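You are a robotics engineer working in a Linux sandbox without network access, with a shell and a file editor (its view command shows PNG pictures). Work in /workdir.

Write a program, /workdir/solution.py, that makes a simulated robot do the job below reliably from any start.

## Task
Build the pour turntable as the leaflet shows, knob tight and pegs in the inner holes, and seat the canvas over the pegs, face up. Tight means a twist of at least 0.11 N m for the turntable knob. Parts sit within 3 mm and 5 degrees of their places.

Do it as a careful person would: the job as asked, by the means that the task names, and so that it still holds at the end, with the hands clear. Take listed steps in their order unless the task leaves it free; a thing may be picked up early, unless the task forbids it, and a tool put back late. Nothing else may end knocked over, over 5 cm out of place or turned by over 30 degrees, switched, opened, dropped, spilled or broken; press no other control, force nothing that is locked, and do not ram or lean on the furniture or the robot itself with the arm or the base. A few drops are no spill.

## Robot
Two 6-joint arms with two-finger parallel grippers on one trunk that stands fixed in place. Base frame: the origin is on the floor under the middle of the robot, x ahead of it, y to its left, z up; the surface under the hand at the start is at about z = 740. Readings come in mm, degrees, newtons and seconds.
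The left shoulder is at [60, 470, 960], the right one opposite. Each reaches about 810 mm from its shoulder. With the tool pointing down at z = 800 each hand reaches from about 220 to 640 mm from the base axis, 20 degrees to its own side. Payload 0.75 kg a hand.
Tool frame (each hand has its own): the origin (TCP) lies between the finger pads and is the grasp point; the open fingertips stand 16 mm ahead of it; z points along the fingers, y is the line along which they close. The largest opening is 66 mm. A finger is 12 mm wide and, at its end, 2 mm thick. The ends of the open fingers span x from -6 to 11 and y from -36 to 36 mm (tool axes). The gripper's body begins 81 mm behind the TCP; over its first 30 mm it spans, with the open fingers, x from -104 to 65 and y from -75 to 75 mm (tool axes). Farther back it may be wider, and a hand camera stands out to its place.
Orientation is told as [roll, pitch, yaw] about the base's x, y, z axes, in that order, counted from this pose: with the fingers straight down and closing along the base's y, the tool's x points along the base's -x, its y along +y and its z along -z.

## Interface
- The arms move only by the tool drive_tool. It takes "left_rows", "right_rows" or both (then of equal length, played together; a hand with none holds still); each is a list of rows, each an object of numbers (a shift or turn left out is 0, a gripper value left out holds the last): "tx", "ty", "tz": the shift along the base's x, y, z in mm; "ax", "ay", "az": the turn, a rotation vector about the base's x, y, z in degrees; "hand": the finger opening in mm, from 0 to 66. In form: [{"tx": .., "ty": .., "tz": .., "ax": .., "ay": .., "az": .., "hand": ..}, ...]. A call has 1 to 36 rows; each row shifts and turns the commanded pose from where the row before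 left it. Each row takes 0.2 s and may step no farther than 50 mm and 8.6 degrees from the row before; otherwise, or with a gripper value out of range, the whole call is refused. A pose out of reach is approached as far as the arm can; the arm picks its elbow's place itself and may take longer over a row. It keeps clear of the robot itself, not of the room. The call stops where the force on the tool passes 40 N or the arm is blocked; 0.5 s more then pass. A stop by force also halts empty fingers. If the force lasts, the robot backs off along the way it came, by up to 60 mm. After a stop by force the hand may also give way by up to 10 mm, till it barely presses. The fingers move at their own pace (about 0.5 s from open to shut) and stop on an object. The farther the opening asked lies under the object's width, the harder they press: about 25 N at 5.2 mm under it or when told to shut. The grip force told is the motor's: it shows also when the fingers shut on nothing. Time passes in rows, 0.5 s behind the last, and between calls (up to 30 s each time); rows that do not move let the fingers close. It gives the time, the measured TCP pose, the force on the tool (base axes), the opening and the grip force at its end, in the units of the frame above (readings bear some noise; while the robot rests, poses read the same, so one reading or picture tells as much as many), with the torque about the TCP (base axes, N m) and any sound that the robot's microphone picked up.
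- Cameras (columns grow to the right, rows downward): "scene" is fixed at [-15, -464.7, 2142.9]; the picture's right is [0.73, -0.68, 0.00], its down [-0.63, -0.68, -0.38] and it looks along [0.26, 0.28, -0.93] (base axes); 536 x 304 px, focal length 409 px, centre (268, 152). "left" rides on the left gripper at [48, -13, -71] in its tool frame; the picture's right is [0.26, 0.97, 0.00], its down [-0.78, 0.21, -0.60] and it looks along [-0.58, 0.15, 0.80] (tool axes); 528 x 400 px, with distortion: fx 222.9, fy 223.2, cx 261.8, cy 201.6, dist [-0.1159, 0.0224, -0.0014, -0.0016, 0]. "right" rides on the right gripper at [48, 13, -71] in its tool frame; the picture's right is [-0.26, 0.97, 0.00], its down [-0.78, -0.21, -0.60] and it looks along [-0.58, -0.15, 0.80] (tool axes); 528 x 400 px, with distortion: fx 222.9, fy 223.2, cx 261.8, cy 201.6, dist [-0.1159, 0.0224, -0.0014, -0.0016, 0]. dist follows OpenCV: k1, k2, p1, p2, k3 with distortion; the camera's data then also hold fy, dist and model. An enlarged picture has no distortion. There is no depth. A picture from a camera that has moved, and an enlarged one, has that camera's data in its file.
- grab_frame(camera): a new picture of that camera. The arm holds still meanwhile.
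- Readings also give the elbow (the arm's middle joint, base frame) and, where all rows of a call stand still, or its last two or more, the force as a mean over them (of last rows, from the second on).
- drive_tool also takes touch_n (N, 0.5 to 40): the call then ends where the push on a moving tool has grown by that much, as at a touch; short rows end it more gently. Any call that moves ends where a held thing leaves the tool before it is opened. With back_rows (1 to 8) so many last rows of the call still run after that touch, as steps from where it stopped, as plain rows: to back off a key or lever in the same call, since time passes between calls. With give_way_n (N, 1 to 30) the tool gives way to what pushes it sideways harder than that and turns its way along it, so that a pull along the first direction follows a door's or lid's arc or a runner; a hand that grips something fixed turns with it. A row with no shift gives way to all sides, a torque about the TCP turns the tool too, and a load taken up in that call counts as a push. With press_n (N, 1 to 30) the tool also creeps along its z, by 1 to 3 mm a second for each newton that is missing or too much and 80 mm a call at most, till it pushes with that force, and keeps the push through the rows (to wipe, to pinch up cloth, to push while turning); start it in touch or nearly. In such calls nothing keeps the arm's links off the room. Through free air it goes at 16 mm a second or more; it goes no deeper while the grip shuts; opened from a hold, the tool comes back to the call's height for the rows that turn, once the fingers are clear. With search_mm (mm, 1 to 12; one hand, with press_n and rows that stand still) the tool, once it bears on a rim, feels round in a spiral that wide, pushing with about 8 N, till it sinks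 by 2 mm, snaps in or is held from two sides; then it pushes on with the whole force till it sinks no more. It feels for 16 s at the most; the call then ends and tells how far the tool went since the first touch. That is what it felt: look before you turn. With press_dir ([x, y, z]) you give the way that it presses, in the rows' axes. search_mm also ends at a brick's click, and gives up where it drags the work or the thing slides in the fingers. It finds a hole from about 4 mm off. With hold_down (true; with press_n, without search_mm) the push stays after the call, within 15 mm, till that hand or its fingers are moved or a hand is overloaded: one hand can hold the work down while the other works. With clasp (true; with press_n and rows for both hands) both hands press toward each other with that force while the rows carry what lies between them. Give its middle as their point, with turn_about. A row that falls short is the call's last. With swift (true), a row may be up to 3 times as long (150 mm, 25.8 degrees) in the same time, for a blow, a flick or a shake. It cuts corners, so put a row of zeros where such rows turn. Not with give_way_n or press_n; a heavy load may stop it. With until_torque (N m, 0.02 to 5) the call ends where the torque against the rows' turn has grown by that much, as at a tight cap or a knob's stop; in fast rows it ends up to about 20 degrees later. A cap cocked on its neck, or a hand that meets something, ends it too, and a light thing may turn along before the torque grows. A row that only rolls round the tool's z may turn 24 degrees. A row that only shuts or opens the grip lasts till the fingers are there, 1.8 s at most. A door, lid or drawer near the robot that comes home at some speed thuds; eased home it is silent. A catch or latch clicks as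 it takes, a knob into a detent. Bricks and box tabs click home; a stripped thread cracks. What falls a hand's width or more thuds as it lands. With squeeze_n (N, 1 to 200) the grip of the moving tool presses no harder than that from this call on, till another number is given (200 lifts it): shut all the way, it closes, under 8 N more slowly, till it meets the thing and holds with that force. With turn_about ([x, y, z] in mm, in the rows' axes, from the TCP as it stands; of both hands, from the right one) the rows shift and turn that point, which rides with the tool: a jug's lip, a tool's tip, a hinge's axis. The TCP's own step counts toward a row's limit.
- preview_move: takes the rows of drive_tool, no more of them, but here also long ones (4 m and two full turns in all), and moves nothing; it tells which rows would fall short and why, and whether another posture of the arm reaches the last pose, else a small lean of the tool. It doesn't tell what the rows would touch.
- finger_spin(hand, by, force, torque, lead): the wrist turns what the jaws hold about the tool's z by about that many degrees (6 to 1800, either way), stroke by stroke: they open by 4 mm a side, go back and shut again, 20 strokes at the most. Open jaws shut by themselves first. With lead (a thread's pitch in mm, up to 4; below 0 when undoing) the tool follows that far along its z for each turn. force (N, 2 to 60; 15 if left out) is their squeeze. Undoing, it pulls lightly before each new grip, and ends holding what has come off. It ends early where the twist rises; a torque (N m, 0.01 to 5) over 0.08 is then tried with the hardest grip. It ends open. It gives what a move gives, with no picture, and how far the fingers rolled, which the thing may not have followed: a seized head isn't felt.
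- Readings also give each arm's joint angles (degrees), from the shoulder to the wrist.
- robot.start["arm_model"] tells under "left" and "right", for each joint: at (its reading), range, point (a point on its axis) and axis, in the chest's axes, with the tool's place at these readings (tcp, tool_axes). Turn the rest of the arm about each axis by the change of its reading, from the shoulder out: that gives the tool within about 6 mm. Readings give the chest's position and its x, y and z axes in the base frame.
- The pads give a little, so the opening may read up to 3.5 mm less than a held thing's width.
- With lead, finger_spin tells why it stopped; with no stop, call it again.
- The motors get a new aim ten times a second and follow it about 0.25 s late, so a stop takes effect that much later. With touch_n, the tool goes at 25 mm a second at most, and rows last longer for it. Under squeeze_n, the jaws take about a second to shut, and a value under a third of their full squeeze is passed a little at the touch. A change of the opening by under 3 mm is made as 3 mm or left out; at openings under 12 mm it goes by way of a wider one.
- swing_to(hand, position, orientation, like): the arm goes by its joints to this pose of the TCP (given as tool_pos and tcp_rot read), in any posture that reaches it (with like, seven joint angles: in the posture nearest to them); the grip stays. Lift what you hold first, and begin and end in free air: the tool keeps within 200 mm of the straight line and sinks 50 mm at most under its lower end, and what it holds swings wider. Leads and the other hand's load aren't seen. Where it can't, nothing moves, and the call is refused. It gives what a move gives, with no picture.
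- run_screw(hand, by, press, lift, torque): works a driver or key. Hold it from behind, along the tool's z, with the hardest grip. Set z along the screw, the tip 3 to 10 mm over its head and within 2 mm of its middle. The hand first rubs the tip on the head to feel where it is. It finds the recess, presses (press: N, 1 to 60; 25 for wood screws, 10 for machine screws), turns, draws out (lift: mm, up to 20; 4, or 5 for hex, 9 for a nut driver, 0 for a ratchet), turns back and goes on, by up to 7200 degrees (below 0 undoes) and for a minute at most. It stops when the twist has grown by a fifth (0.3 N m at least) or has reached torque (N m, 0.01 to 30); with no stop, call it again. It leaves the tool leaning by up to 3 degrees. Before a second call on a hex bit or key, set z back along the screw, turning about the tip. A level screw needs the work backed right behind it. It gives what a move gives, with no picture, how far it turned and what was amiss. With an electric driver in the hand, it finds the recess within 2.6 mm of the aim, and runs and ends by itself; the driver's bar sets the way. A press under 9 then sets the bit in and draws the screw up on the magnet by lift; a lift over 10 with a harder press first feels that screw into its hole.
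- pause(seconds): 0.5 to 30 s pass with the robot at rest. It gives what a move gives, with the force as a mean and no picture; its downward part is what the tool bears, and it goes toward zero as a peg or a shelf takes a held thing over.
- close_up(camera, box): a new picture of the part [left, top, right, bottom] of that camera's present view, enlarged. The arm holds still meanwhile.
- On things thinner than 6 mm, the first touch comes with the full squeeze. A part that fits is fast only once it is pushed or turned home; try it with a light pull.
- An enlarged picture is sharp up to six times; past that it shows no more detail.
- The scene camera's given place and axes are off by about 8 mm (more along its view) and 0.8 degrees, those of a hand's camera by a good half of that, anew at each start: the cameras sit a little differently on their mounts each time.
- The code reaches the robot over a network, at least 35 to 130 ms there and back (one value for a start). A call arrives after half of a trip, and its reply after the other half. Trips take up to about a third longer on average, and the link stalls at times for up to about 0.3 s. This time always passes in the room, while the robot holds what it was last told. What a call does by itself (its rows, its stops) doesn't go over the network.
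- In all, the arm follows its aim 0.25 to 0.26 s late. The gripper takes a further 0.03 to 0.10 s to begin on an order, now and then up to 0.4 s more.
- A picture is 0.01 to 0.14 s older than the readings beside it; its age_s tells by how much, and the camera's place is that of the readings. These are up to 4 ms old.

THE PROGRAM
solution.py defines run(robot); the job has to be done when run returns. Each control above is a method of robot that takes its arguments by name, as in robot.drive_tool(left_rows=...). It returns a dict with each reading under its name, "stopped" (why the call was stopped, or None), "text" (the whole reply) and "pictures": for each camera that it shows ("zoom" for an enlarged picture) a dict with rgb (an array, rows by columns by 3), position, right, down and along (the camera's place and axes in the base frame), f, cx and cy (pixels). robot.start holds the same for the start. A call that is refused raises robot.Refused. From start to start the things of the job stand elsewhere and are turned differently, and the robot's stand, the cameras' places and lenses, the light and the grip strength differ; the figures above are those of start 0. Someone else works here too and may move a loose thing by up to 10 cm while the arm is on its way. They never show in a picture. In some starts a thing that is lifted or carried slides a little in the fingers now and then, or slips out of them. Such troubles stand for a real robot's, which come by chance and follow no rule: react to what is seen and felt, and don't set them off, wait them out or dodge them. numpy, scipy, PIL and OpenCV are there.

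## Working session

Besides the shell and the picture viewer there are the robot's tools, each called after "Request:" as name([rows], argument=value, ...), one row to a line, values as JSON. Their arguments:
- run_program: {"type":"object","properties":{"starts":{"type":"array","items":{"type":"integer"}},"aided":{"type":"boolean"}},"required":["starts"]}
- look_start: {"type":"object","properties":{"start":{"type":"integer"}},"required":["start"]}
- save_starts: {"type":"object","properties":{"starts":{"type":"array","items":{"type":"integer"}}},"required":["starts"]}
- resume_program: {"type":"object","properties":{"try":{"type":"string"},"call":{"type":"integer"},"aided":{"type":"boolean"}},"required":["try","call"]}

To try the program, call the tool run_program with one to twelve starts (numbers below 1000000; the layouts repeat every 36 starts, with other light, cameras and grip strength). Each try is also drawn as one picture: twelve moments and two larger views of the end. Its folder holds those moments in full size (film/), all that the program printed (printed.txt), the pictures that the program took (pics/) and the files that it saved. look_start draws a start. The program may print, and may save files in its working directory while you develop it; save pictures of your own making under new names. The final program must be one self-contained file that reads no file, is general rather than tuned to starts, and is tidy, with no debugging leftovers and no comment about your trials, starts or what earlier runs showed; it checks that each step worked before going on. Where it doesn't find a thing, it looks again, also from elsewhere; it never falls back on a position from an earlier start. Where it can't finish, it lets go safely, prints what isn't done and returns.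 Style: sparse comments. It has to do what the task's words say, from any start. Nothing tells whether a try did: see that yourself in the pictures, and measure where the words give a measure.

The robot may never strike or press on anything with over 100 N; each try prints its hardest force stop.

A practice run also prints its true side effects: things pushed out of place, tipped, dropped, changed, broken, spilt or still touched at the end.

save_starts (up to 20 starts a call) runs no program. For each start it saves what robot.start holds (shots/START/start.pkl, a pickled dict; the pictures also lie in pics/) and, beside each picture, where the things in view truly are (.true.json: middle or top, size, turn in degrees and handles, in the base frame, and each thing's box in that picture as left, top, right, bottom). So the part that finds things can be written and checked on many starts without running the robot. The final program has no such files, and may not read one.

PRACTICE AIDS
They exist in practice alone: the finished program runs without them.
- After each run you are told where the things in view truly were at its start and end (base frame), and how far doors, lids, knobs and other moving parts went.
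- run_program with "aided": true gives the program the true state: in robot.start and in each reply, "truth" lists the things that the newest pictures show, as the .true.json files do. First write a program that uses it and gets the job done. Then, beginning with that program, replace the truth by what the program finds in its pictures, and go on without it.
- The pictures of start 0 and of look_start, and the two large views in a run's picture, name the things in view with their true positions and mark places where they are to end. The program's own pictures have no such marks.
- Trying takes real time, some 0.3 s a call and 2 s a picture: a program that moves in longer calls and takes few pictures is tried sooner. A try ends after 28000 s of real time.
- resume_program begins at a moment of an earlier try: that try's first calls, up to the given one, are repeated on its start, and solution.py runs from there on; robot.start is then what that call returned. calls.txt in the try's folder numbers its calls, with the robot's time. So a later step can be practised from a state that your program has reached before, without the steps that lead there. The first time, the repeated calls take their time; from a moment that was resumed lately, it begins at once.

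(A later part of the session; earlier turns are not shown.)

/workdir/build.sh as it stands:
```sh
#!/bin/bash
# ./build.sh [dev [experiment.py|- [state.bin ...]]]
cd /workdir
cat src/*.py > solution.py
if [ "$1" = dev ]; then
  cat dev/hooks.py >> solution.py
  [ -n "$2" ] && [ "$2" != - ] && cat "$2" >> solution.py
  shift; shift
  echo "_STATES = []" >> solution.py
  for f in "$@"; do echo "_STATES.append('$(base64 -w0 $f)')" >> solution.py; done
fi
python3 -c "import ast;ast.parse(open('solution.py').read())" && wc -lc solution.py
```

```bash
cd /workdir && sed -n 1,122p src/g_worker.py; cat dev/hooks.py; cat dev/off.py
```

```text
# ---------------------------------------------------------------- looking and moving about

Sight = collections.namedtuple('Sight', 'pose share q seen info')
LOOSE = ('hub', 'blue arm', 'silver arm', 'collar', 'knob', 'bearing', 'peg')


def facing(yaw, lean=0.0, cant=0.0):
    """A tool's axes: yaw about the upright, cant about the level line ahead, lean about the line of closing."""
    return turn((0, 0, yaw)) @ turn((cant, 0, 0)) @ turn((0, lean, 0)) @ DOWN


def is_lying(T):
    return tilt_of(T) > 60 * DEG


def top_toward(T):
    return np.arctan2(T[1, 2], T[0, 2])


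def laid(thing, xy, yaw):
    """The pose of a thing on its side, its middle at xy and its top toward yaw."""
    _, radius, height = thing.shape.high
    return shift(*xy, TABLE + radius) @ spin(z=yaw) @ spin(y=np.pi / 2) @ spin(z=np.pi / 2) @ shift(z=-height / 2)


class Worker:
    def __init__(self, robot):
        self.robot = robot
        self.arms = self.left, self.right = Arm(robot, 'left'), Arm(robot, 'right')
        self.scene = SceneCamera(robot.start['pictures']['scene'])
        self.world = World([self.left, self.right, self.scene])
        self.part = {kind: Thing(kind) for kind in SHAPES if kind != 'peg'}
        self.pegs = [Thing('peg') for _ in range(4)]
        self.world.things = list(self.part.values()) + self.pegs
        self.part['platform'].rest(shift(z=TABLE))
        self.margin = {arm: 55.0 for arm in self.arms}
        self.table_top, self.duds = None, []

    def room(self, arm, T, bodies, far, width=None, load=None):
        """The least distance from the hand and its load to the table and the bodies."""
        points, room = arm.cloud(width, load)
        P = apply(T, points)
        return min(clearances(bodies, P, room, far).min(), (P[:, 2] - room).min() - TABLE)

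    def route(self, arm, q, width):
        """The postures by which the arm gets to q through free air, over whatever is in the way."""
        start, margin, bodies = arm.want, self.margin[arm], self.world.bodies()
        room = lambda q: self.room(arm, arm.tool(q), bodies, margin, width, arm.load)
        ends = [(arm.tool(end)[:3, 3], room(end) - 4) for end in (start, q)]

        def raised(q, z):
            T = arm.tool(q)
            return q if T[2, 3] > z - 10 else arm.joints(arm.within_reach(shift(z=z - T[2, 3]) @ T))

        def lack(stops, limit=np.inf):
            if not all(stop is start or stop is q or abs(stop[4]) > 8 * DEG and arm.can_take(stop) for stop in stops):
                return np.inf
            worst = 0.0
            for a, b in zip(stops, stops[1:]):
                for t in np.linspace(0, 1, int(np.abs(b - a) @ (500, 500, 300, 200, 200, 130) / 30) + 2)[1:]:
                    posture = a + (b - a) * t
                    p = arm.tool(posture)[:3, 3]
                    worst = max(worst, min(margin, *(c + 0.15 * norm(p - e) for e, c in ends)) - room(posture))
                    if worst > limit:
                        return worst
            return worst

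        def way_out(end):
            T = arm.tool(end)
            aside = [T @ shift(z=-d) for d in (45, 90)]
            aside += [shift(*45 * turn((0, 0, a))[:, 0]) @ T for a in np.arange(8) * np.pi / 4]
            return min([end, *map(arm.joints, aside)], key=lambda out: lack([end, out, raised(out, 910)]))

        best = (np.inf, None)
        for direct in (True, False):
            if best[0] > 4:
                first, last = (start, q) if direct else (way_out(start), way_out(q))
                for z in (0, 830, 870, 910, 960, 1030, 1100):
                    if best[0] > 0:
                        stops = [start, first, raised(first, z), raised(last, z), last, q]
                        best = min(best, (lack(stops, best[0]), stops), key=lambda way: way[0])
        if best[0] > margin - 6:
            raise Trouble(f'the {arm.name} hand has no clear way')
        return [b for a, b in zip(best[1], best[1][1:]) if b is not a]

    def go(self, arm, T=None, q=None, width=None):
        other = self.arms[arm is self.left]
        if q is None:
            q = arm.joints(T)
        if q is not arm.park and not other.stays:
            self.go_park(other)
        wide = max(arm.width, width or 0)
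        if not arm.glide(self.route(arm, q, wide), hand=width):
            self.check_grip(arm)
            raise Trouble(f'the {arm.name} hand was stopped: {arm.stopped}')
        if arm.adrift and self.room(arm, arm.tool(q), self.world.bodies(), 13, wide, arm.load) > 12:
            with contextlib.suppress(self.robot.Refused):
                arm.swing(q)

    def go_park(self, arm):
        if norm(arm.want - arm.park) > 0.01:
            self.go(arm, q=arm.park)

    def check_grip(self, arm):
        if arm.held and (arm.width < arm.grip - 4 or 'left the tool' in str(arm.stopped)):
            thing, arm.held = arm.held, None
            thing.rest(self.resting(thing, thing.pose))
            raise Trouble(f'the {thing.kind} slipped out of the fingers')

    def hider(self, arm, q, thing):
        """A test of which points, in the camera's frame, lie behind the fingers or other things."""
        C, tool = arm.camera(q), arm.tool(q)
        others = [(tool, finger_shape(round(arm.width)), 1.5)]
        for other in self.world.things:
            if other.known and other is not thing:
                T = tool @ other.local if other.holder is arm else other.pose
                way, to = unit(thing.pose[:3, 3] - C[:3, 3]), T[:3, 3] - C[:3, 3]
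                if norm(np.cross(way, to)) < other.shape.radius + thing.shape.radius + 30:
                    others.append((T, other.shape, 0.7))
        others = [(inv(T) @ C, shape, grow) for T, shape, grow in others]


# ================================================================ dev hooks
import pickle as _pk, time as _time, traceback as _tb, os as _os
np.set_printoptions(precision=1, suppress=True, linewidth=200)
_NM = {'base': 'turntable base', 'bearing': 'thrust bearing', 'hub': 'turntable hub', 'blue arm': 'blue turntable arm', 'silver arm': 'silver turntable arm',
       'collar': 'brass collar', 'peg': 'canvas peg', 'canvas': 'class canvas', 'knob': 'turntable knob'}
_H = {'base': 50, 'bearing': 6, 'hub': 16.5, 'blue arm': 6, 'silver arm': 6, 'collar': 6, 'peg': 22, 'canvas': 8.5, 'knob': 7}
_S = dict(n=0, truth=[], f=None, depth=0, pic=None, k=0, clock=0, fits=[], t0=_time.time(), job=None, last=None)
def _log(*a):
    _S['f'].write(f"{_S['n']:4d} " + ' ' * _S['depth'] + ' '.join(str(x) for x in a) + '\n'); _S['f'].flush()
def _err(kind, T):
    c = [t for t in _S['truth'] if t['name'] == _NM.get(kind)]
    if not c: return ''
    m = apply(T, (0, 0, _H[kind])); t = min(c, key=lambda t: norm(m - t['centre']))
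    per = 180 if 'arm' in kind else 90 if kind in ('hub', 'canvas') else 0
    return f"err {m - t['centre']}" + (f" yaw {wrap(yaw_of(T) / DEG - t['yaw'], per):.1f}" if per else '') + f" tilt {tilt_of(T) / DEG:.1f}/{t['tilt']}"
class _Robot:
    def __init__(s, r): s._r = r; s.start = r.start; s.Refused = r.Refused; _S['truth'] = r.start.get('truth', [])
    def __getattr__(s, name):
        f = getattr(s._r, name)
        def call(**k):
            t0 = _time.time()
            try: r = f(**k); _S['in'] = _S.get('in', 0) + _time.time() - t0
            except s._r.Refused as e: _log('REFUSED', name, e); raise
            _S['n'] += 1; _S['clock'] = r.get('clock', _S['clock']); _S['last'] = r
            if r.get('truth'): _S['truth'] = r['truth']
            if r.get('stopped'): _log('STOPPED', r['stopped'])
            extra = [l for l in r['text'].split('\n') if any(w in l.lower() for w in ('sound', 'heard', 'thud', 'click', 'short', 'left the', 'slip'))]
            if extra or name == 'finger_spin': _log('TEXT', extra if name != 'finger_spin' else [l for l in r['text'].split('\n') if not l.startswith(('left_', 'right_', 'chest', 'truth'))][:6])
            return r
        return call
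def _wrap(cls, name, after=None, before=None):
    f = getattr(cls, name)
    def g(s, *a, **k):
        if before: _log(name, before(s, *a, **k)); _S['depth'] += 1
        try: r = f(s, *a, **k)
        except Trouble as e:
            if not getattr(e, 'seen', 0): _log('TROUBLE', e); e.seen = 1
            raise
        finally: _S['depth'] -= bool(before)
        if after:
            t = after(s, r, *a, **k)
            if t: _log(name, t)
        return r
    setattr(cls, name, g)
_locate = locate
def locate(picture, shape, expected, cov, hidden):
    fit = _locate(picture, shape, expected, cov, hidden); _S['fits'].append((picture, shape, expected, cov, hidden, fit)); return fit
def _overlay(kind):
    fits, _S['fits'] = _S['fits'], []
    if not fits: return 'no picture'
    picture, shape, expected, cov, hidden, fit = max(fits, key=lambda f: f[5].share if f[5] else -1)
    im = cv2.resize(picture.rgb[..., ::-1], None, fx=1.5, fy=1.5, interpolation=cv2.INTER_CUBIC); keep = None
    for T, col in ((expected, (0, 0, 255)),) + (((fit.pose, (0, 255, 0)),) if fit else ()):
        P = apply(T, shape.seen_from(inv(T)[:3, 3])[0]); hid = hidden(P); uv = (picture.project(P[~hid]) + .5) * 1.5 - .5
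        for u, v in uv[::1 if col[1] else 3]: cv2.circle(im, (int(np.clip(u, -99, 9999) * 16), int(np.clip(v, -99, 9999) * 16)), 12, col, -1, cv2.LINE_AA, 4)
    _os.makedirs('ov', exist_ok=True); nm = f"ov/{_S['n']:04d}_{kind.replace(' ', '')}"
    cv2.imwrite(nm + '.jpg', im)
    T = fit.pose if fit else expected; P = shape.edges_from(inv(T)[:3, 3])[0]
    _pk.dump(dict(rgb=picture.rgb, f=picture.f, centre=picture.centre, expected=expected, cov=cov, pose=fit and fit.pose, share=fit and fit.share, kind=kind,
                  hiders=getattr(hidden, 'others', None)), open(nm + '.pkl', 'wb'))
    return f"share {fit.share:.2f} n {fit.count} d {norm(fit.pose[:3, 3]):.0f} off {norm(gap(expected, fit.pose)[3:]):.1f}" if fit else 'no fit'
_hider = Worker.hider
def _hider2(s, arm, q, thing):
    h = _hider(s, arm, q, thing); o = h.__closure__[0].cell_contents
    names = {id(v): k for k, v in SHAPES.items()}
    h.others = [(M, names.get(id(sh), round(arm.width)), g) for M, sh, g in o]; return h
Worker.hider = _hider2
_wrap(Worker, 'see', lambda s, r, arm, thing, *a, **k: f"{arm.name[0]} {thing.kind} {_overlay(thing.kind)} " + (_err(thing.kind, r.pose) if r else 'FAILED') +
      (f" moved {gap(thing.local, inv(arm.pose) @ r.pose) * (57.3, 57.3, 57.3, 1, 1, 1)}" if r and thing.holder is arm else ''))
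_wrap(Worker, 'see_fingers', lambda s, r, arm, e: f"{_overlay('fingers')} cam {arm.errors[12:] * (57.3, 57.3, 57.3, 1, 1, 1)}")
_wrap(Worker, 'learn', lambda s, r, arm, thing, *a, **k: f"{thing.kind} {thing.pose[:3, 3]} {_err(thing.kind, thing.pose)}")
_wrap(Worker, 'calibrate', lambda s, r, arm, *a: f"{arm.name} dq {arm.errors[:6] / DEG} sag {(arm.errors[6:12] / DEG).round(2).tolist()}", lambda s, arm, *a: arm.name)
_wrap(Worker, 'read_map', lambda s, r, *a: ' '.join(f"{t.kind[:4]}{t.middle[:2].round().astype(int).tolist() if t.known else '?'}" for t in s.world.things if t.kind not in ('platform', 'battens') and t.holder is None))
_wrap(Worker, 'inspect', None, lambda s, t: t.kind)
_lean = lambda T: np.degrees(np.arccos(-T[2, 2]))
_wrap(Handler, 'plan', lambda s, r, thing, *a, **k: f"{thing.kind} " + (f"{r.arm.name} cost {r.cost:.1f} lean {_lean(r.tool):.0f} open {r.opening} q {(r.arm.joints(r.tool) / DEG).round()} -> {r.goal[:3, 3].round()} q {(r.arm.joints(r.goal @ inv(thing.pose) @ r.tool) / DEG).round()}" if r else 'none'))
_wrap(Handler, 'take', lambda s, r, thing, hold: f"width {hold.arm.width}")
_wrap(Handler, 'push', None, lambda s, t, h: f'{t.kind} {h.cost:.1f} {h.goal[:3, 3]}')
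_wrap(Handler, 'move_aside', None, lambda s, t, *a: t.kind)
_note = Arm.note
def _note2(s, reply):
    aim = getattr(s, 'aim', None); r = _note(s, reply)
    if aim is not None: _S.setdefault('joints', []).append((_S['n'], s.side, inverse(s.shoulder, aim), s.q, s.want, s.force, _S['clock'], s.held and s.held.kind))
    return r
Arm.note = _note2
_creep = Arm.creep
def _creep2(s, T, point, way=-UP, **k):
    t = []; play = s.play
    def play2(*a, **kk):
        r = play(*a, **kk); e = s.miss(T, point); ah = e[3:] @ way
        t.append((ah, norm(e[3:] - ah * way), -s.force @ way, norm(s.force - (s.force @ way) * way), norm(e[:3]) / DEG)); return r
    s.play = play2
    try: r = _creep(s, T, point, way, **k)
    finally: del s.play
    if t:
        t = np.array(t); g = k.get('guided', 0); i = max(np.searchsorted(-t[:, 0], -g) - 1, 0); f = lambda v: ' '.join(f'{x:.1f}' for x in v)
        _log(f"creep -> {r:.1f} n {len(t)} entry: lat {f(t[max(i - 2, 0):i + 1, 1])} ang {t[i, 4]:.1f} F0 {np.median(t[:i + 1, 2]):.1f} after: maxlat {t[i:, 1].max():.1f} maxFxy {t[i:, 3].max():.1f} maxF {t[i:-2, 2].max(initial=0):.1f} end F {f(t[-3:, 2])}")
        _S.setdefault('creeps', []).append((_S['n'], t))
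    return r
Arm.creep = _creep2
_rub = Arm.rub
def _rub2(s, point, *a, **k):
    t = []; play = s.play; p0 = apply(s.pose, point)
    def play2(*a, **kk):
        r = play(*a, **kk); d = apply(s.pose, point) - p0; t.append(f'({d[0]:.1f},{d[1]:.1f},{d[2]:.1f}|{s.force[2]:.0f})'); return r
    s.play = play2
    try: r = _rub(s, point, *a, **k)
    finally: del s.play
    _log('rub', r, ' '.join(t)); return r
Arm.rub = _rub2
_wrap(Job, 'attempt', None, lambda s, step, *a, **k: f"{getattr(step, '__name__', None) or step.args} t={_S['clock']:.0f} real={_time.time() - _S['t0']:.0f}")
_wrap(Job, 'set_peg', None, lambda s, peg: _save(s) or '')
_wrap(Job, 'measure_seat', lambda s, r: f"{r[:3, 3]} {yaw_of(r) / DEG:.1f} {tr('blue arm', 'peg')}")
_misfit = misfit
def misfit(T, goal):
    r = _misfit(T, goal); _log('seated', np.array(r), gap(goal, T) * (57.3, 57.3, 57.3, 1, 1, 1), tr('canvas', 'base')); return r
_wrap(Arm, 'swing', lambda s, r, q: s.name)
_wrap(Job, 'base_spot', lambda s, r: norm(s.station - s.part['base'].pose[:2, 3]) > 15 and f"{s.part['base'].pose[:2, 3]} -> {r[0]} {[t.kind for t in r[1]]}")
_wrap(Job, 'twist', lambda s, r, arm: f"{r} q6 {arm.q[5] / DEG:.0f} Tz {arm.torque[2]} F {arm.force} {tr('knob', 'base')}")
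_wrap(Job, 'turn_table', None, lambda s, a: a / DEG)
_init = Job.__init__
_pk_Hold = Hold
def _init2(s, robot): _init(s, robot); _S['job'] = s
Job.__init__ = _init2
import io as _io, base64 as _b64, zlib as _zl
def _save(job):
    class P(_pk.Pickler):
        def persistent_id(s, o):
            if o is job.robot: return 'robot'
            if isinstance(o, type) and globals().get(o.__name__) is o: return 'g:' + o.__name__
            if isinstance(o, Shape): return 's:' + next(k for k, v in SHAPES.items() if v is o)
    slim = lambda p: dict(p, rgb=np.zeros(p['rgb'].shape, np.uint8))
    for arm in job.arms: arm.lens = slim(arm.lens)
    f = _io.BytesIO(); P(f).dump((job, {k: slim(p) for k, p in job.robot.start['pictures'].items()}, _S['n']))
    open(f"state_{_S['n']:04d}.bin", 'wb').write(_zl.compress(f.getvalue()))
def _load(robot, data):
    class U(_pk.Unpickler):
        def persistent_load(s, i): return robot if i == 'robot' else globals()[i[2:]] if i[0] == 'g' else SHAPES[i[2:]]
    job, pictures, _S['n'] = U(_io.BytesIO(_zl.decompress(data))).load()
    robot.start = dict(robot.start, pictures=pictures); _S['job'] = job
    job.__dict__.setdefault('tight', True)
    for a in job.arms: a.__dict__.setdefault('adrift', True); a.__dict__.setdefault('source', None)
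    for t in job.world.things: t.__dict__.setdefault('doubtful', False); t.__dict__.setdefault('handled', True); t.__dict__.setdefault('leads', []); t.mark and t.mark.__dict__.setdefault('eye', t.mark.pose[:3, 3] + 2000 * UP); t.__dict__.setdefault('bad_holds', []); t.__dict__.setdefault('grip', GRIPS.get(t.kind))
    return job
def resumed(robot):
    start = robot.start
    off = lambda job: sum(norm(forward(a.shoulder, a.q)[0][:3, 3] - start[a.name + '_tool_pos']) for a in job.arms)
    job = _load(robot, _b64.b64decode(min(_STATES, key=lambda s: off(_load(robot, _b64.b64decode(s))))))
    _log('resumed', off(job)); return job
_attempt = Job.attempt
def _attempt2(s, *a, **k):
    _save(s)
    try: return _attempt(s, *a, **k)
    except Trouble: raise
    except Exception as e: _log('CRASH', repr(e), [(f.name, f.lineno) for f in _tb.extract_tb(e.__traceback__) if f.name != 'g']); raise
Job.attempt = _attempt2
def shot(arm, name, P=None, margin=25):
    pic, _ = arm.snap(apply(arm.pose, [(0, 0, 10), (10, 20, 16), (-10, -20, 16)]) if P is None else P, margin)
    if pic: cv2.imwrite(f"x_{_S['n']:04d}_{name}.jpg", pic.rgb[..., ::-1])
def tr(*names): return [(t['centre'], t['yaw'], t['tilt']) for name in names for t in _S['truth'] if t['name'] == _NM[name]]
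_run = run
def run(robot):
    _S.update(n=0, depth=0, t0=_time.time(), f=open('log.txt', 'w'))
    try: globals().get('experiment', _run)(_Robot(robot))
    except Exception as e: _log('CRASH', repr(e), [(f.name, f.lineno) for f in _tb.extract_tb(e.__traceback__) if f.name != 'g']); print(repr(e)[:200])
    if _S['job']: _save(_S['job'])
    _pk.dump(_S.pop('joints', 0), open('joints.pkl', 'wb')); _pk.dump(_S.pop('creeps', 0), open('creeps.pkl', 'wb'))
    _log('END', f"t={_S['clock']:.0f} real={_time.time() - _S['t0']:.0f} in calls {_S['in']:.0f}")
_wrap(Job, 'make_room', lambda s, r, t: f"-> {r}", lambda s, t: t.kind)
_wrap(Job, 'slide_base', None, lambda s, way: way)
import sys, pickle, types, time
sys.path.insert(0, '/workdir/dev')
import glob
exec(''.join(open(f).read() for f in sorted(glob.glob('/workdir/src/*.py'))) + open('/workdir/dev/hooks.py').read())
_S['f'] = sys.stdout
import layout
class Dummy:
    start = {}
    class Refused(Exception): pass
def state(path): return _load(Dummy(), open(path, 'rb').read())
def fresh(s):
    """A job with the true layout of start s."""
    r = Dummy(); r.start = pickle.load(open(f'/workdir/shots/{s}/start.pkl', 'rb')); r.start.setdefault('stopped', None); r.start.setdefault('text', '')
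    return Job(r)
```

```bash
cd /workdir && ./build.sh dev - && cat src/f_arm.py
```

```text
  2579 133401 solution.py


# ---------------------------------------------------------------- an arm

DOWN = np.diag([-1.0, 1.0, -1.0])
OPEN = 66
# How far the shoulder's command has to lead, per N m, when it sinks and when it rises.
LAG = (-0.05 * DEG, -0.33 * DEG)


class Arm:
    """Poses given to and told by an arm are true ones; q are its joint angles as they read."""

    # Joint offsets, sag per N m, and the camera's turn and shift on its mount.
    sigma = np.r_[np.full(6, 1.5 * DEG), np.array([0.001, 0.12, 0.4, 0.7, 0.7, 0.3]) * DEG, [0.5 * DEG] * 3, 4, 4, 7]

    def __init__(self, robot, name):
        self.robot, self.name, self.side = robot, name, 1 if name == 'left' else -1
        s = self.side
        self.shoulder = np.array([60.0, 470 * s, 960])
        self.mount = axes_pose((0.256 * s, 0.967, 0), (-0.776, 0.2055 * s, -0.597), (-0.5765, 0.1528 * s, 0.8028),
                               (48, -12.7 * s, -70.8))
        self.lens = robot.start['pictures'][name]
        self.errors, self.drag = np.zeros(18), 2.0
        self.held, self.grip, self.opening, self.source = None, 0.0, OPEN, None
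        self.rising = self.stays = self.adrift = False
        self.note(robot.start)
        self.restart(self.q)
        told = axes_pose(*(self.lens[key] for key in ('right', 'down', 'along', 'position')))
        off = gap(self.mount, inv(self.aim) @ told)
        self.mount = self.mount @ step(off * (np.abs(off) > spread(0.4, 0.4, 1.3, 1.3)))  # less is the readings' noise
        self.park = inverse(self.shoulder, pose(turn((0, 0, -s * 106 * DEG)) @ DOWN, (-6, s * 239, 1020)))

    def note(self, reply):
        get = lambda key: reply[f'{self.name}_{key}']
        told = pose(Rotation.from_euler('xyz', get('tcp_rot'), degrees=True).as_matrix() @ DOWN, get('tool_pos'))
        self.q = inverse(self.shoulder, told)
        self.width, self.stopped = get('width'), reply['stopped']
        self.force, self.torque = np.array(get('ft_force')), np.array(get('ft_torque'))
        if 'commanded pose is now the measured' in reply['text'] or f'{self.name} hand out of reach' in reply['text']:
            self.restart(self.q)
            self.adrift = True  # only a swing tells the commanded pose exactly again
        return reply

    def restart(self, q):
        """Take q as the commanded posture."""
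        self.aim, self.want, self.bias, self.farthest = forward(self.shoulder, q)[0], q, np.zeros(6), q[1]

    def error_at(self, q):
        return self.errors[:6] + self.errors[6:12] * weight_torques(*forward(self.shoulder, q))

    def tool(self, q):
        return forward(self.shoulder, q + self.error_at(q))[0]

    @property
    def pose(self):
        return self.tool(self.q)

    def camera(self, q=None):
        return self.tool(self.q if q is None else q) @ self.mount @ step(self.errors[12:])

    def twists(self, q):
        T, axes, places = forward(self.shoulder, q + self.error_at(q))
        joints = np.c_[axes, np.cross(places, axes)]
        return np.vstack([joints, joints * weight_torques(T, axes, places)[:, None], frame_twists(self.camera(q))])

    def joints(self, T):
        q = inverse(self.shoulder, T)
        return q - self.error_at(q)

    @staticmethod
    def can_take(q):
        return (q > LOW - SPARE).all() and (q < HIGH + 4 * DEG).all()

    def strain(self, q):
        """How awkward a posture is; infinite if the arm cannot take it."""
        if (q < LOW).any() or (q > HIGH).any() or abs(q[4]) < 12 * DEG:
            return np.inf
        a = q / DEG
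        near_ends = np.maximum([(a[1] - 63) / 1.5, (52 - a[2]) / 14, (abs(a[3]) - 152) / 7, (30 - abs(a[4])) / 12], 0)
        return near_ends @ near_ends + (a[3] / 130) ** 2 + (a[5] / 170) ** 4

    def within_reach(self, T):
        """The pose, drawn toward the shoulder if the elbow would be too straight."""
        w = T[:3, 3] - HAND * T[:3, 2] - self.shoulder
        reach = np.sqrt(max(586.0 ** 2 - w[2] ** 2, 1))
        return shift(*(-unit(w[:2]) * max(norm(w[:2]) - reach, 0))) @ T

    def cloud(self, width=None, held=None):
        """Points of the hand and of what it holds (a shape and its pose in the hand), and the room they need."""
        points, room = hand_points(self.side, round(self.width if width is None else width))
        if held is None:
            return points, room
        extra = apply(held[1], held[0].cloud)
        return np.vstack([points, extra]), np.r_[room, np.zeros(len(extra))]

    @property
    def load(self):
        return self.held and (self.held.shape, self.held.local)

    def play(self, path, hand=None, level=False, **options):
        """Run through joint angles, one set a row; the shoulder's command leads by its friction. False if stopped."""
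        if not self.can_take(path[-1]):
            raise Trouble(f'the {self.name} hand cannot reach that far')
        rows, aim = [], self.aim
        for q in path:
            if not level and (q[1] - self.farthest) * (1 if self.rising else -1) > 0.15 * DEG:
                self.rising = not self.rising
            self.farthest = q[1] if level else (min if self.rising else max)(self.farthest, q[1])
            command = q + self.bias
            command[1] += LAG[self.rising] * weight_torques(*forward(self.shoulder, q))[1]
            T = forward(self.shoulder, command)[0]
            rest = lambda: np.r_[T[:3, 3] - aim[:3, 3], rotvec(T[:3, :3] @ aim[:3, :3].T) / DEG]
            for n in range(int(max(norm(rest()[:3]) / 49, norm(rest()[3:]) / 8.3)) + 1, 0, -1):
                move = np.round(rest() / n, 1)  # the robot takes rows in tenths
                aim = pose(turn(move[3:] * DEG) @ aim[:3, :3], aim[:3, 3] + move[:3])
                row = dict(zip(('tx', 'ty', 'tz', 'ax', 'ay', 'az'), move.tolist()))
                rows.append((row if hand is None else dict(row, hand=float(hand)), aim, q))
        for i in range(0, len(rows), 36):
            _, self.aim, self.want = rows[i:i + 36][-1]
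            self.note(self.robot.drive_tool(**{self.name + '_rows': [row[0] for row in rows[i:i + 36]]}, **options))
            if self.stopped:
                return False
        return True

    def glide(self, stops, speed=36.0, **options):
        """Move through postures on straight lines in joint space."""
        path, q = [], self.want
        for goal in stops:
            poses = [forward(self.shoulder, q + (goal - q) * t)[0] for t in (0, 0.5, 1)]
            length = sum(max(norm(g[3:]) / speed, norm(g[:3]) / (speed * 0.22 * DEG)) for g in map(gap, poses, poses[1:]))
            t = np.linspace(0, 1, int(1.4 * length) + 3)[1:]
            path += [q + (goal - q) * s for s in t * t * (3 - 2 * t)]
            q = goal
        self.bias = np.zeros(6)
        return self.play(path + path[-1:], **options)

    def straight(self, T, pace=8.0, **options):
        """Move the tool on a straight line, that many mm a row."""
        A = self.tool(self.want)
        g = gap(A, T)
        n = int(max(norm(g[3:]) / pace, norm(g[:3]) / (pace * 0.4 * DEG))) + 2
        return self.play([self.joints(P) for P in between(A, T, n)[1:]], **options)

    def roll(self, to, pace=8.2, **options):
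        """Turn the last joint alone, that many degrees a row."""
        goal = np.r_[self.want[:5], to]
        n = int(abs(to - self.want[5]) / (pace * DEG)) + 1
        return self.play(list(np.linspace(self.want, goal, n + 1)[1:]), level=True, **options)

    def miss(self, T, point):
        """The turn and the shift that would bring a point of the tool to where it is at pose T."""
        now = self.pose
        return np.r_[rotvec(T[:3, :3] @ now[:3, :3].T), apply(T, point) - apply(now, point)]

    def creep(self, T, point, way=-UP, push=4.0, guided=0.0, pace=2.5):
        """Bring a point of the tool along a way to where it is at pose T, in short steps that make up for its drift.

        Over the last guided mm there is no steering. Gives the distance that is left if something pushes back.
        """
        left = (apply(T, point) - apply(self.tool(self.want), point)) @ way
        e, felt = self.miss(T, point), []
        self.rising = bool(self.joints(T)[1] < self.joints(shift(*(-5 * way)) @ T)[1])
        while (ahead := e[3:] @ way) > 0.6 and left > -15:
            if felt and ahead > guided:
                self.bias = self.bias + max(0.8 - 0.1 * len(felt), 0.35) * self.steer(e - np.r_[0, 0, 0, ahead * way], point, way)
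            left -= np.clip(ahead, 1, pace)
            moved = self.play([self.joints(shift(*(-left * way)) @ T)], level=True)
            e = self.miss(T, point)
            felt.append(-self.force @ way)
            if len(felt) > 4 and ahead > guided:
                self.drag = np.median(felt[:-2])
            if not moved or felt[-1] > (self.drag + push if len(felt) > 4 or ahead < guided else 20):
                break
        if left <= -15:  # the robot has cut rows short
            self.restart(self.q)
            self.adrift = True
        return e[3:] @ way

    def settle(self, T, point):
        """Steer a point of the tool sideways to where it is at pose T."""
        for _ in range(5):
            e = self.miss(T, point) * (1, 1, 1, 1, 1, 0)
            if norm(e[3:]) < 0.8:
                break
            self.bias = self.bias + 0.7 * self.steer(e, point, -UP)
            self.play([self.want], level=True)

    def press(self, point, force):
        self.creep(shift(z=-25) @ self.tool(self.want), point, push=force, guided=100, pace=1.5)

    def ease(self):
        """Take back a downward push."""
        for _ in range(4):
            if self.force[2] > self.drag + 3:
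                self.play([self.joints(shift(z=(self.force[2] - self.drag) / 3) @ self.tool(self.want))], level=True)

    def rub(self, point, sizes):
        """Rub a point that presses down on a rim to and fro in a star. True as soon as it has sunk."""
        home, start = self.want, apply(self.pose, point)
        bearing = np.arctan2(*(start - self.shoulder)[1::-1])
        for k, sign in itertools.product(range(len(sizes)), (1, -1)):
            ease = np.clip((self.force[2] - self.drag - 4) / 3, -0.8, 2)
            home = self.joints(shift(z=ease) @ self.tool(home))
            goal = home + self.steer(np.r_[0, 0, 0, sign * sizes[k] * turn((0, 0, bearing + k * 111 * DEG))[:, 0]], point, 0 * UP)
            self.play(list(np.linspace(self.want, goal, int(2 * sizes[k]) + 1)[1:]), level=True)
            if apply(self.pose, point)[2] < start[2] - 1.3:
                return True
        return False

    def steer(self, e, point, way):
        """A change of the joints that takes out an error, mostly with the waist and wrist, which have the least friction."""
        now, axes, places = forward(self.shoulder, self.q + self.error_at(self.q))
        lever = 60 if self.held and self.held.kind == 'canvas' else 16
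        weight = np.diag([5.0 * lever] * 3 + [5.0] * 3)
        weight[3:, 3:] -= 4.2 * np.outer(way, way)
        free = np.array([1, 0.3, 0.4, 0.5, 1, 1]) * DEG
        J = weight @ np.c_[axes, np.cross(axes, apply(now, point) - places)].T * free
        return free * np.linalg.solve(J.T @ J + np.eye(6), J.T @ weight @ e)

    def fingers(self, width, **options):
        self.note(self.robot.drive_tool(**{self.name + '_rows': [{'hand': float(width)}]}, **options))
        return self.width

    def swing(self, q):
        """Let the robot itself go to a posture."""
        T = forward(self.shoulder, q)[0]
        like = np.insert(q * (-self.side, 1, 1, -self.side, 1, -self.side) / DEG, 2, 0)
        self.note(self.robot.swing_to(hand=self.name, position=T[:3, 3].tolist(), like=like.tolist(),
                                      orientation=Rotation.from_matrix(T[:3, :3] @ DOWN).as_euler('xyz', True).tolist()))
        if not self.stopped:
            self.restart(q)
            self.adrift = False

    def snap(self, points, margin):
        """An enlarged picture of the points, or None if they are out of view, and the joint angles at that time."""
        lens, C = self.lens, apply(inv(self.camera()), points)
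        x = C[:, :2] / np.maximum(C[:, 2:], 1)
        size = np.array(lens['rgb'].shape[1::-1], float)
        r2 = np.minimum((x * x).sum(1, keepdims=True), 3)
        uv = x * (1 + lens['dist'][0] * r2 + lens['dist'][1] * r2 ** 2) * lens['f'] + (lens['cx'], lens['cy'])
        uv = uv[((uv > 0) & (uv < size)).all(1)]
        if len(uv) < 3:
            return None, self.q
        margin = margin * lens['f'] / np.median(C[:, 2]) + 4
        box = size * np.clip(((np.ptp(uv, axis=0) + 2 * margin) / size).max(), 0.17, 1)
        corner = np.clip((uv.min(0) + uv.max(0) - box) / 2, 0, size - box)
        picture = Picture(self.robot.close_up(camera=self.name, box=np.r_[corner, corner + box].tolist())['pictures']['zoom'])
        return picture, inverse(self.shoulder, picture.told @ inv(self.mount))
```

Request:
run_program(starts=[25,28], aided=true)

```text
start 25: the program ran to its end; ended at 1318 s after 874 calls; force stops 0; side effects: none; picture: runs/056_start25/film.png
truly, at the start (base frame, mm): turntable base middle [491.0, -18.0, 790.0], turned 178.0 degrees; thrust bearing middle [511.0, -434.0, 746.0], turned -120.0 degrees; turntable hub middle [671.0, -123.0, 756.0], turned -5.0 degrees; blue turntable arm middle [377.0, -372.0, 746.0], turned -99.0 degrees; silver turntable arm middle [438.0, -487.0, 746.0], turned 88.0 degrees; brass collar middle [555.0, -294.0, 746.0], turned -31.0 degrees; canvas peg middle [490.0, 349.0, 762.0], turned 119.0 degrees; canvas peg middle [429.0, 281.0, 751.0], turned -96.0 degrees; canvas peg middle [385.0, 185.0, 767.0], turned -90.0 degrees; canvas peg middle [627.0, 77.0, 762.0], turned -171.0 degrees; class canvas middle [565.0, 210.0, 793.0], turned -90.0 degrees; turntable knob middle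 [580.0, -573.0, 747.0], turned 128.0 degrees
truly, at the end (base frame, mm): turntable base middle [442.0, -74.0, 790.0], turned 180.0 degrees; turntable hub middle [442.0, -75.0, 797.0], turned -60.0 degrees; blue turntable arm middle [442.0, -75.0, 813.0], turned -148.0 degrees; silver turntable arm middle [442.0, -75.0, 813.0], turned -59.0 degrees; brass collar middle [442.0, -75.0, 825.0], turned -38.0 degrees; canvas peg middle [395.0, 4.0, 830.0], turned 140.0 degrees; canvas peg middle [364.0, -124.0, 831.0], turned -111.0 degrees; canvas peg middle [519.0, -25.0, 831.0], turned -151.0 degrees; canvas peg middle [627.0, 77.0, 762.0], turned -171.0 degrees; class canvas middle [565.0, 210.0, 793.0], turned -90.0 degrees; turntable knob middle [442.0, -74.0, 839.0], turned -37.0 degrees
Trying again: the peg cannot be reached.
Trying again: the peg cannot be reached.
Trying again: the peg cannot be reached.
Trying again: the peg cannot be reached.
Trying again: the peg cannot be reached.
Trying again: the peg cannot be reached.
Trying again: the peg cannot be reached.
Trying again: the peg cannot be reached.
Trying again: the peg cannot be reached.
Trying again: the peg cannot be reached.
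Trying again: the peg cannot be reached.
Stopped: the peg cannot be reached. Not done: setting the pegs, seating the canvas.

start 28: the program ran to its end; ended at 601 s after 240 calls; force stops 0; side effects: none; picture: runs/056_start28/film.png
truly, at the start (base frame, mm): turntable base middle [473.0, 10.0, 790.0], turned -90.0 degrees; thrust bearing middle [530.0, -199.0, 746.0], turned 143.0 degrees; turntable hub middle [639.0, -126.0, 756.0], turned -177.0 degrees; blue turntable arm middle [446.0, -359.0, 746.0], turned 51.0 degrees; silver turntable arm middle [697.0, -516.0, 746.0], turned -28.0 degrees; brass collar middle [521.0, -111.0, 746.0], turned 113.0 degrees; canvas peg middle [404.0, 387.0, 762.0], turned 100.0 degrees; canvas peg middle [385.0, 235.0, 767.0], turned -90.0 degrees; canvas peg middle [431.0, 212.0, 762.0], turned -85.0 degrees; canvas peg middle [352.0, -70.0, 762.0], turned -36.0 degrees; class canvas middle [565.0, 210.0, 793.0], turned -90.0 degrees; turntable knob middle [684.0, -322.0, 747.0], turned -95.0 degrees
truly, at the end (base frame, mm): turntable base middle [540.0, 7.0, 790.0], turned -91.0 degrees; thrust bearing middle [530.0, -199.0, 746.0], turned 143.0 degrees; turntable hub middle [639.0, -126.0, 756.0], turned -177.0 degrees; blue turntable arm middle [446.0, -359.0, 746.0], turned 51.0 degrees; silver turntable arm middle [697.0, -516.0, 746.0], turned -28.0 degrees; brass collar middle [415.0, -312.0, 746.0], turned 124.0 degrees; canvas peg middle [404.0, 387.0, 762.0], turned 100.0 degrees; canvas peg middle [385.0, 235.0, 767.0], turned -90.0 degrees; canvas peg middle [431.0, 212.0, 762.0], turned -85.0 degrees; canvas peg middle [540.0, -389.0, 762.0], turned -95.0 degrees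; class canvas middle [565.0, 210.0, 793.0], turned -90.0 degrees; turntable knob middle [684.0, -322.0, 747.0], turned -95.0 degrees
Trying again: the base is no longer where it was.
Trying again: the base is no longer where it was.
Trying again: the base is no longer where it was.
Trying again: the base is no longer where it was.
Trying again: the base is no longer where it was.
Stopped: the base is no longer where it was. Not done: placing the base, laying things ready, fitting the bearing, fitting the hub, fitting the blue arm, fitting the silver arm, fitting the collar, tightening the knob, setting the pegs, seating the canvas.
```

```bash
cd /workdir && grep -v "creep\|see_fingers" runs/056_start28/log.txt | cut -c1-210 | sed -n 28,110p
```

```text
  37  calibrate left dq [ 0.2  0.2 -0.7 -4.   0.8 -1.6] sag [0.0, 0.01, -0.0, -0.07, -0.24, 0.0]
  42  read_map base[573, 42] bear[560, -166] hub[670, -94] blue[473, -325] silv[727, -485] coll[551, -78] knob[712, -288] canv[598, 245] rack[418, 248] leaf[811, -131] peg[384, -37] peg[468, 252] peg[442, 430] 
  42 attempt place_base t=81 real=57
  42  inspect base
  44   see r base share 0.17 n 169 d 228 off 47.3 FAILED
  46   see r base share 0.14 n 174 d 296 off 80.8 FAILED
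  51   read_map base[573, 42] bear[560, -166] hub[670, -94] blue[473, -325] silv[727, -485] coll[551, -78] knob[712, -288] canv[598, 245] rack[418, 248] leaf[811, -131] peg[384, -37] peg[466, 250] peg[442, 430]
  53   see r base share 0.21 n 156 d 218 off 48.7 FAILED
  55   see r base share 0.25 n 153 d 195 off 57.5 FAILED
  57   read_map base[511, 44] bear[560, -166] hub[670, -94] blue[473, -325] silv[727, -485] coll[551, -78] knob[712, -288] canv[598, 245] rack[418, 248] leaf[811, -131] peg[384, -37] peg[466, 250] peg[442, 430]
  59   see r base share 0.85 n 180 d 223 off 6.9 err [-35.4  36.2  -0.3] tilt 0.2/0
  59   learn base [505.   43.4 740. ] err [-35.   36.3  -0. ] tilt 0.0/0
  59  base_spot [505.   43.4] -> [440. -90.] ['collar', 'peg']
  59  move_aside collar
  59   inspect collar
  61    see r collar share 0.47 n 136 d 196 off 51.8 FAILED
  63    see r collar share 0.36 n 105 d 164 off 14.7 FAILED
  68    read_map base[573, 42] bear[560, -166] hub[670, -92] blue[473, -325] silv[727, -485] coll[551, -78] knob[712, -288] canv[600, 247] rack[418, 248] leaf[811, -131] peg[384, -37] peg[468, 252] peg[442, 430
  70    see r collar share 0.31 n 135 d 148 off 16.9 FAILED
  72    see r collar share 0.25 n 71 d 163 off 52.8 FAILED
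  74    read_map base[573, 42] bear[560, -166] hub[670, -92] blue[473, -325] silv[727, -485] coll? knob[712, -288] canv[600, 247] rack[418, 248] leaf[811, -131] peg[384, -37] peg[468, 252] peg[442, 430] peg[422
  77    read_map base[573, 42] bear[560, -166] hub[670, -92] blue[473, -325] silv[727, -485] coll[512, -122] knob[712, -288] canv[600, 247] rack[418, 248] leaf[811, -131] peg[384, -37] peg[468, 252] peg[442, 43
  81    see r collar share 0.85 n 129 d 147 off 52.0 err [-25.6  37.8  -0.1] tilt 0.4/0
  81    learn collar [495.2 -73.3 740. ] err [-25.8  37.7  -0. ] tilt 0.0/0
  81   plan collar right cost 0.7 lean 9 open 44 q [ 38.  57.  56.   2.  60. -18.] -> [ 406. -284.  740.] q [ 22.  27. 117.   9.  30. -40.]
  83   see r collar share 0.94 n 132 d 138 off 2.0 err [-26.1  35.7  -0. ] tilt 0.3/0
  83   learn collar [494.9 -75.3 740. ] err [-26.1  35.7  -0. ] tilt 0.0/0
  95   take width 23.5
  98   see r collar share 0.99 n 81 d 97 off 1.5 err [-25.2  36.2   0.4] tilt 0.1/0 moved [-0.5  0.2  0.   0.6  0.9  1.1]
 100   see r collar share 0.99 n 81 d 97 off 0.0 err [-7.2 28.5  1. ] tilt 0.4/0 moved [-0. -0.  0. -0.  0. -0.]
 113  inspect base
 116   see r base share 0.17 n 172 d 227 off 45.3 FAILED
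 118   see r base share 0.13 n 183 d 281 off 64.1 FAILED
 123   read_map base[573, 42] bear[560, -166] hub[670, -94] blue[473, -325] silv[727, -485] coll[443, -278] knob[712, -288] canv[600, 247] rack[418, 248] leaf[811, -131] peg[384, -37] peg[468, 252] peg[442, 430
 125   see r base share 0.18 n 156 d 220 off 44.8 FAILED
 127   see r base share 0.21 n 178 d 245 off 22.0 FAILED
 129   read_map base[507, 42] bear[560, -166] hub[670, -94] blue[473, -325] silv[727, -485] coll[443, -278] knob[712, -288] canv[600, 247] rack[418, 248] leaf[811, -131] peg[384, -37] peg[468, 252] peg[442, 430
 131   see r base share 0.89 n 176 d 234 off 2.2 err [-34.5  36.3   0.2] tilt 0.1/0
 131   learn base [505.7  43.3 740.1] err [-34.4  36.3   0.1] tilt 0.0/0
 131  base_spot [505.7  43.3] -> [440. -90.] ['peg']
 131  move_aside peg
 131   inspect peg
 133    see r peg share 0.26 n 129 d 184 off 35.3 FAILED
 135    see r peg share 0.20 n 106 d 199 off 32.1 FAILED
 140    read_map base[573, 42] bear[560, -166] hub[670, -92] blue[473, -325] silv[725, -483] coll[445, -278] knob[714, -288] canv[600, 247] rack[418, 248] leaf[811, -131] peg[384, -37] peg[468, 252] peg[442, 43
 142    see r peg share 0.32 n 133 d 160 off 38.0 FAILED
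 144    see r peg share 0.27 n 137 d 184 off 36.3 FAILED
 146    read_map base[573, 42] bear[560, -166] hub[670, -92] blue[473, -325] silv[725, -483] coll[445, -278] knob[714, -288] canv[600, 247] rack[418, 248] leaf[811, -131] peg[326, -46] peg[468, 252] peg[442, 43
 148    see r peg share 0.90 n 106 d 175 off 2.4 err [-27.7  23.8   0.8] tilt 0.6/0
 148    learn peg [324.5 -46.  740.1] err [-27.5  24.    0.1] tilt 0.1/0
 148   plan peg right cost 0.9 lean 0 open 41 q [54. 44. 79. -2. 58. -0.] -> [ 538. -350.  740.] q [10. 43. 82. -2. 57. 14.]
 150   see r peg share 0.95 n 108 d 165 off 1.3 err [-28.3  23.4   0.9] tilt 0.2/0
 150   learn peg [323.9 -46.3 740.1] err [-28.   23.7   0.1] tilt 0.0/0
 161   take width 21.4
 164   see r peg share 0.93 n 55 d 112 off 0.5 err [-27.3  23.7   0.1] tilt 0.6/0 moved [-0.5  0.4  0.   0.   0.2  0.4]
 166   see r peg share 0.87 n 55 d 112 off 0.0 err [-2.6 38.1  1.1] tilt 0.3/0 moved [-0.1  0.1 -0.  -0.  -0.   0. ]
 178  inspect base
 181   see r base share 0.16 n 167 d 218 off 44.8 FAILED
 183   see r base share 0.13 n 181 d 288 off 73.3 FAILED
 188   read_map base[573, 42] bear[560, -166] hub[670, -92] blue[473, -325] silv[725, -483] coll[443, -278] knob[712, -288] canv[600, 247] rack[418, 248] leaf[811, -131] peg[572, -359] peg[468, 252] peg[442, 43
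 190   see r base share 0.16 n 152 d 215 off 44.6 FAILED
 192   see r base share 0.23 n 177 d 244 off 19.5 FAILED
 194   read_map base[507, 44] bear[560, -166] hub[670, -92] blue[473, -325] silv[725, -483] coll[443, -278] knob[712, -288] canv[600, 247] rack[418, 248] leaf[811, -131] peg[572, -359] peg[468, 252] peg[442, 43
 196   see r base share 0.91 n 177 d 232 off 1.8 err [-34.2  36.9  -0. ] tilt 0.1/0
 196   learn base [505.8  43.9 740. ] err [-34.2  36.9   0. ] tilt 0.0/0
 196  base_spot [505.8  43.9] -> [440. -90.] []
 196  slide_base [ -65.8 -133.9]
 196   plan base left cost 1.4 lean 34 open 28 q [-40.  46.  76. -20.  26.  40.] -> [440. -90. 740.] q [-55.  58.  53.  -1.  35.  10.]
 199   see l base share 0.34 n 194 d 223 off 22.9 FAILED
 199   TROUBLE the base is no longer where it was
 199  inspect base
 201   swing left
 203   swing right
 204   see r base share 0.92 n 173 d 231 off 0.4 err [-34.1  37.3   0.2] tilt 0.1/0
 204   learn base [505.8  44.1 740. ] err [-34.2  37.1   0. ] tilt 0.0/0
 204  base_spot [505.8  44.1] -> [440. -90.] []
 204  slide_base [ -65.8 -134.1]
 204   plan base left cost 1.4 lean 34 open 28 q [-40.  46.  76. -21.  26.  40.] -> [440. -90. 740.] q [-55.  58.  53.  -1.  35.  10.]
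 207   see l base share 0.33 n 194 d 223 off 21.1 FAILED
 207   TROUBLE the base is no longer where it was
 207  inspect base
 209   swing left
 211   swing right
```

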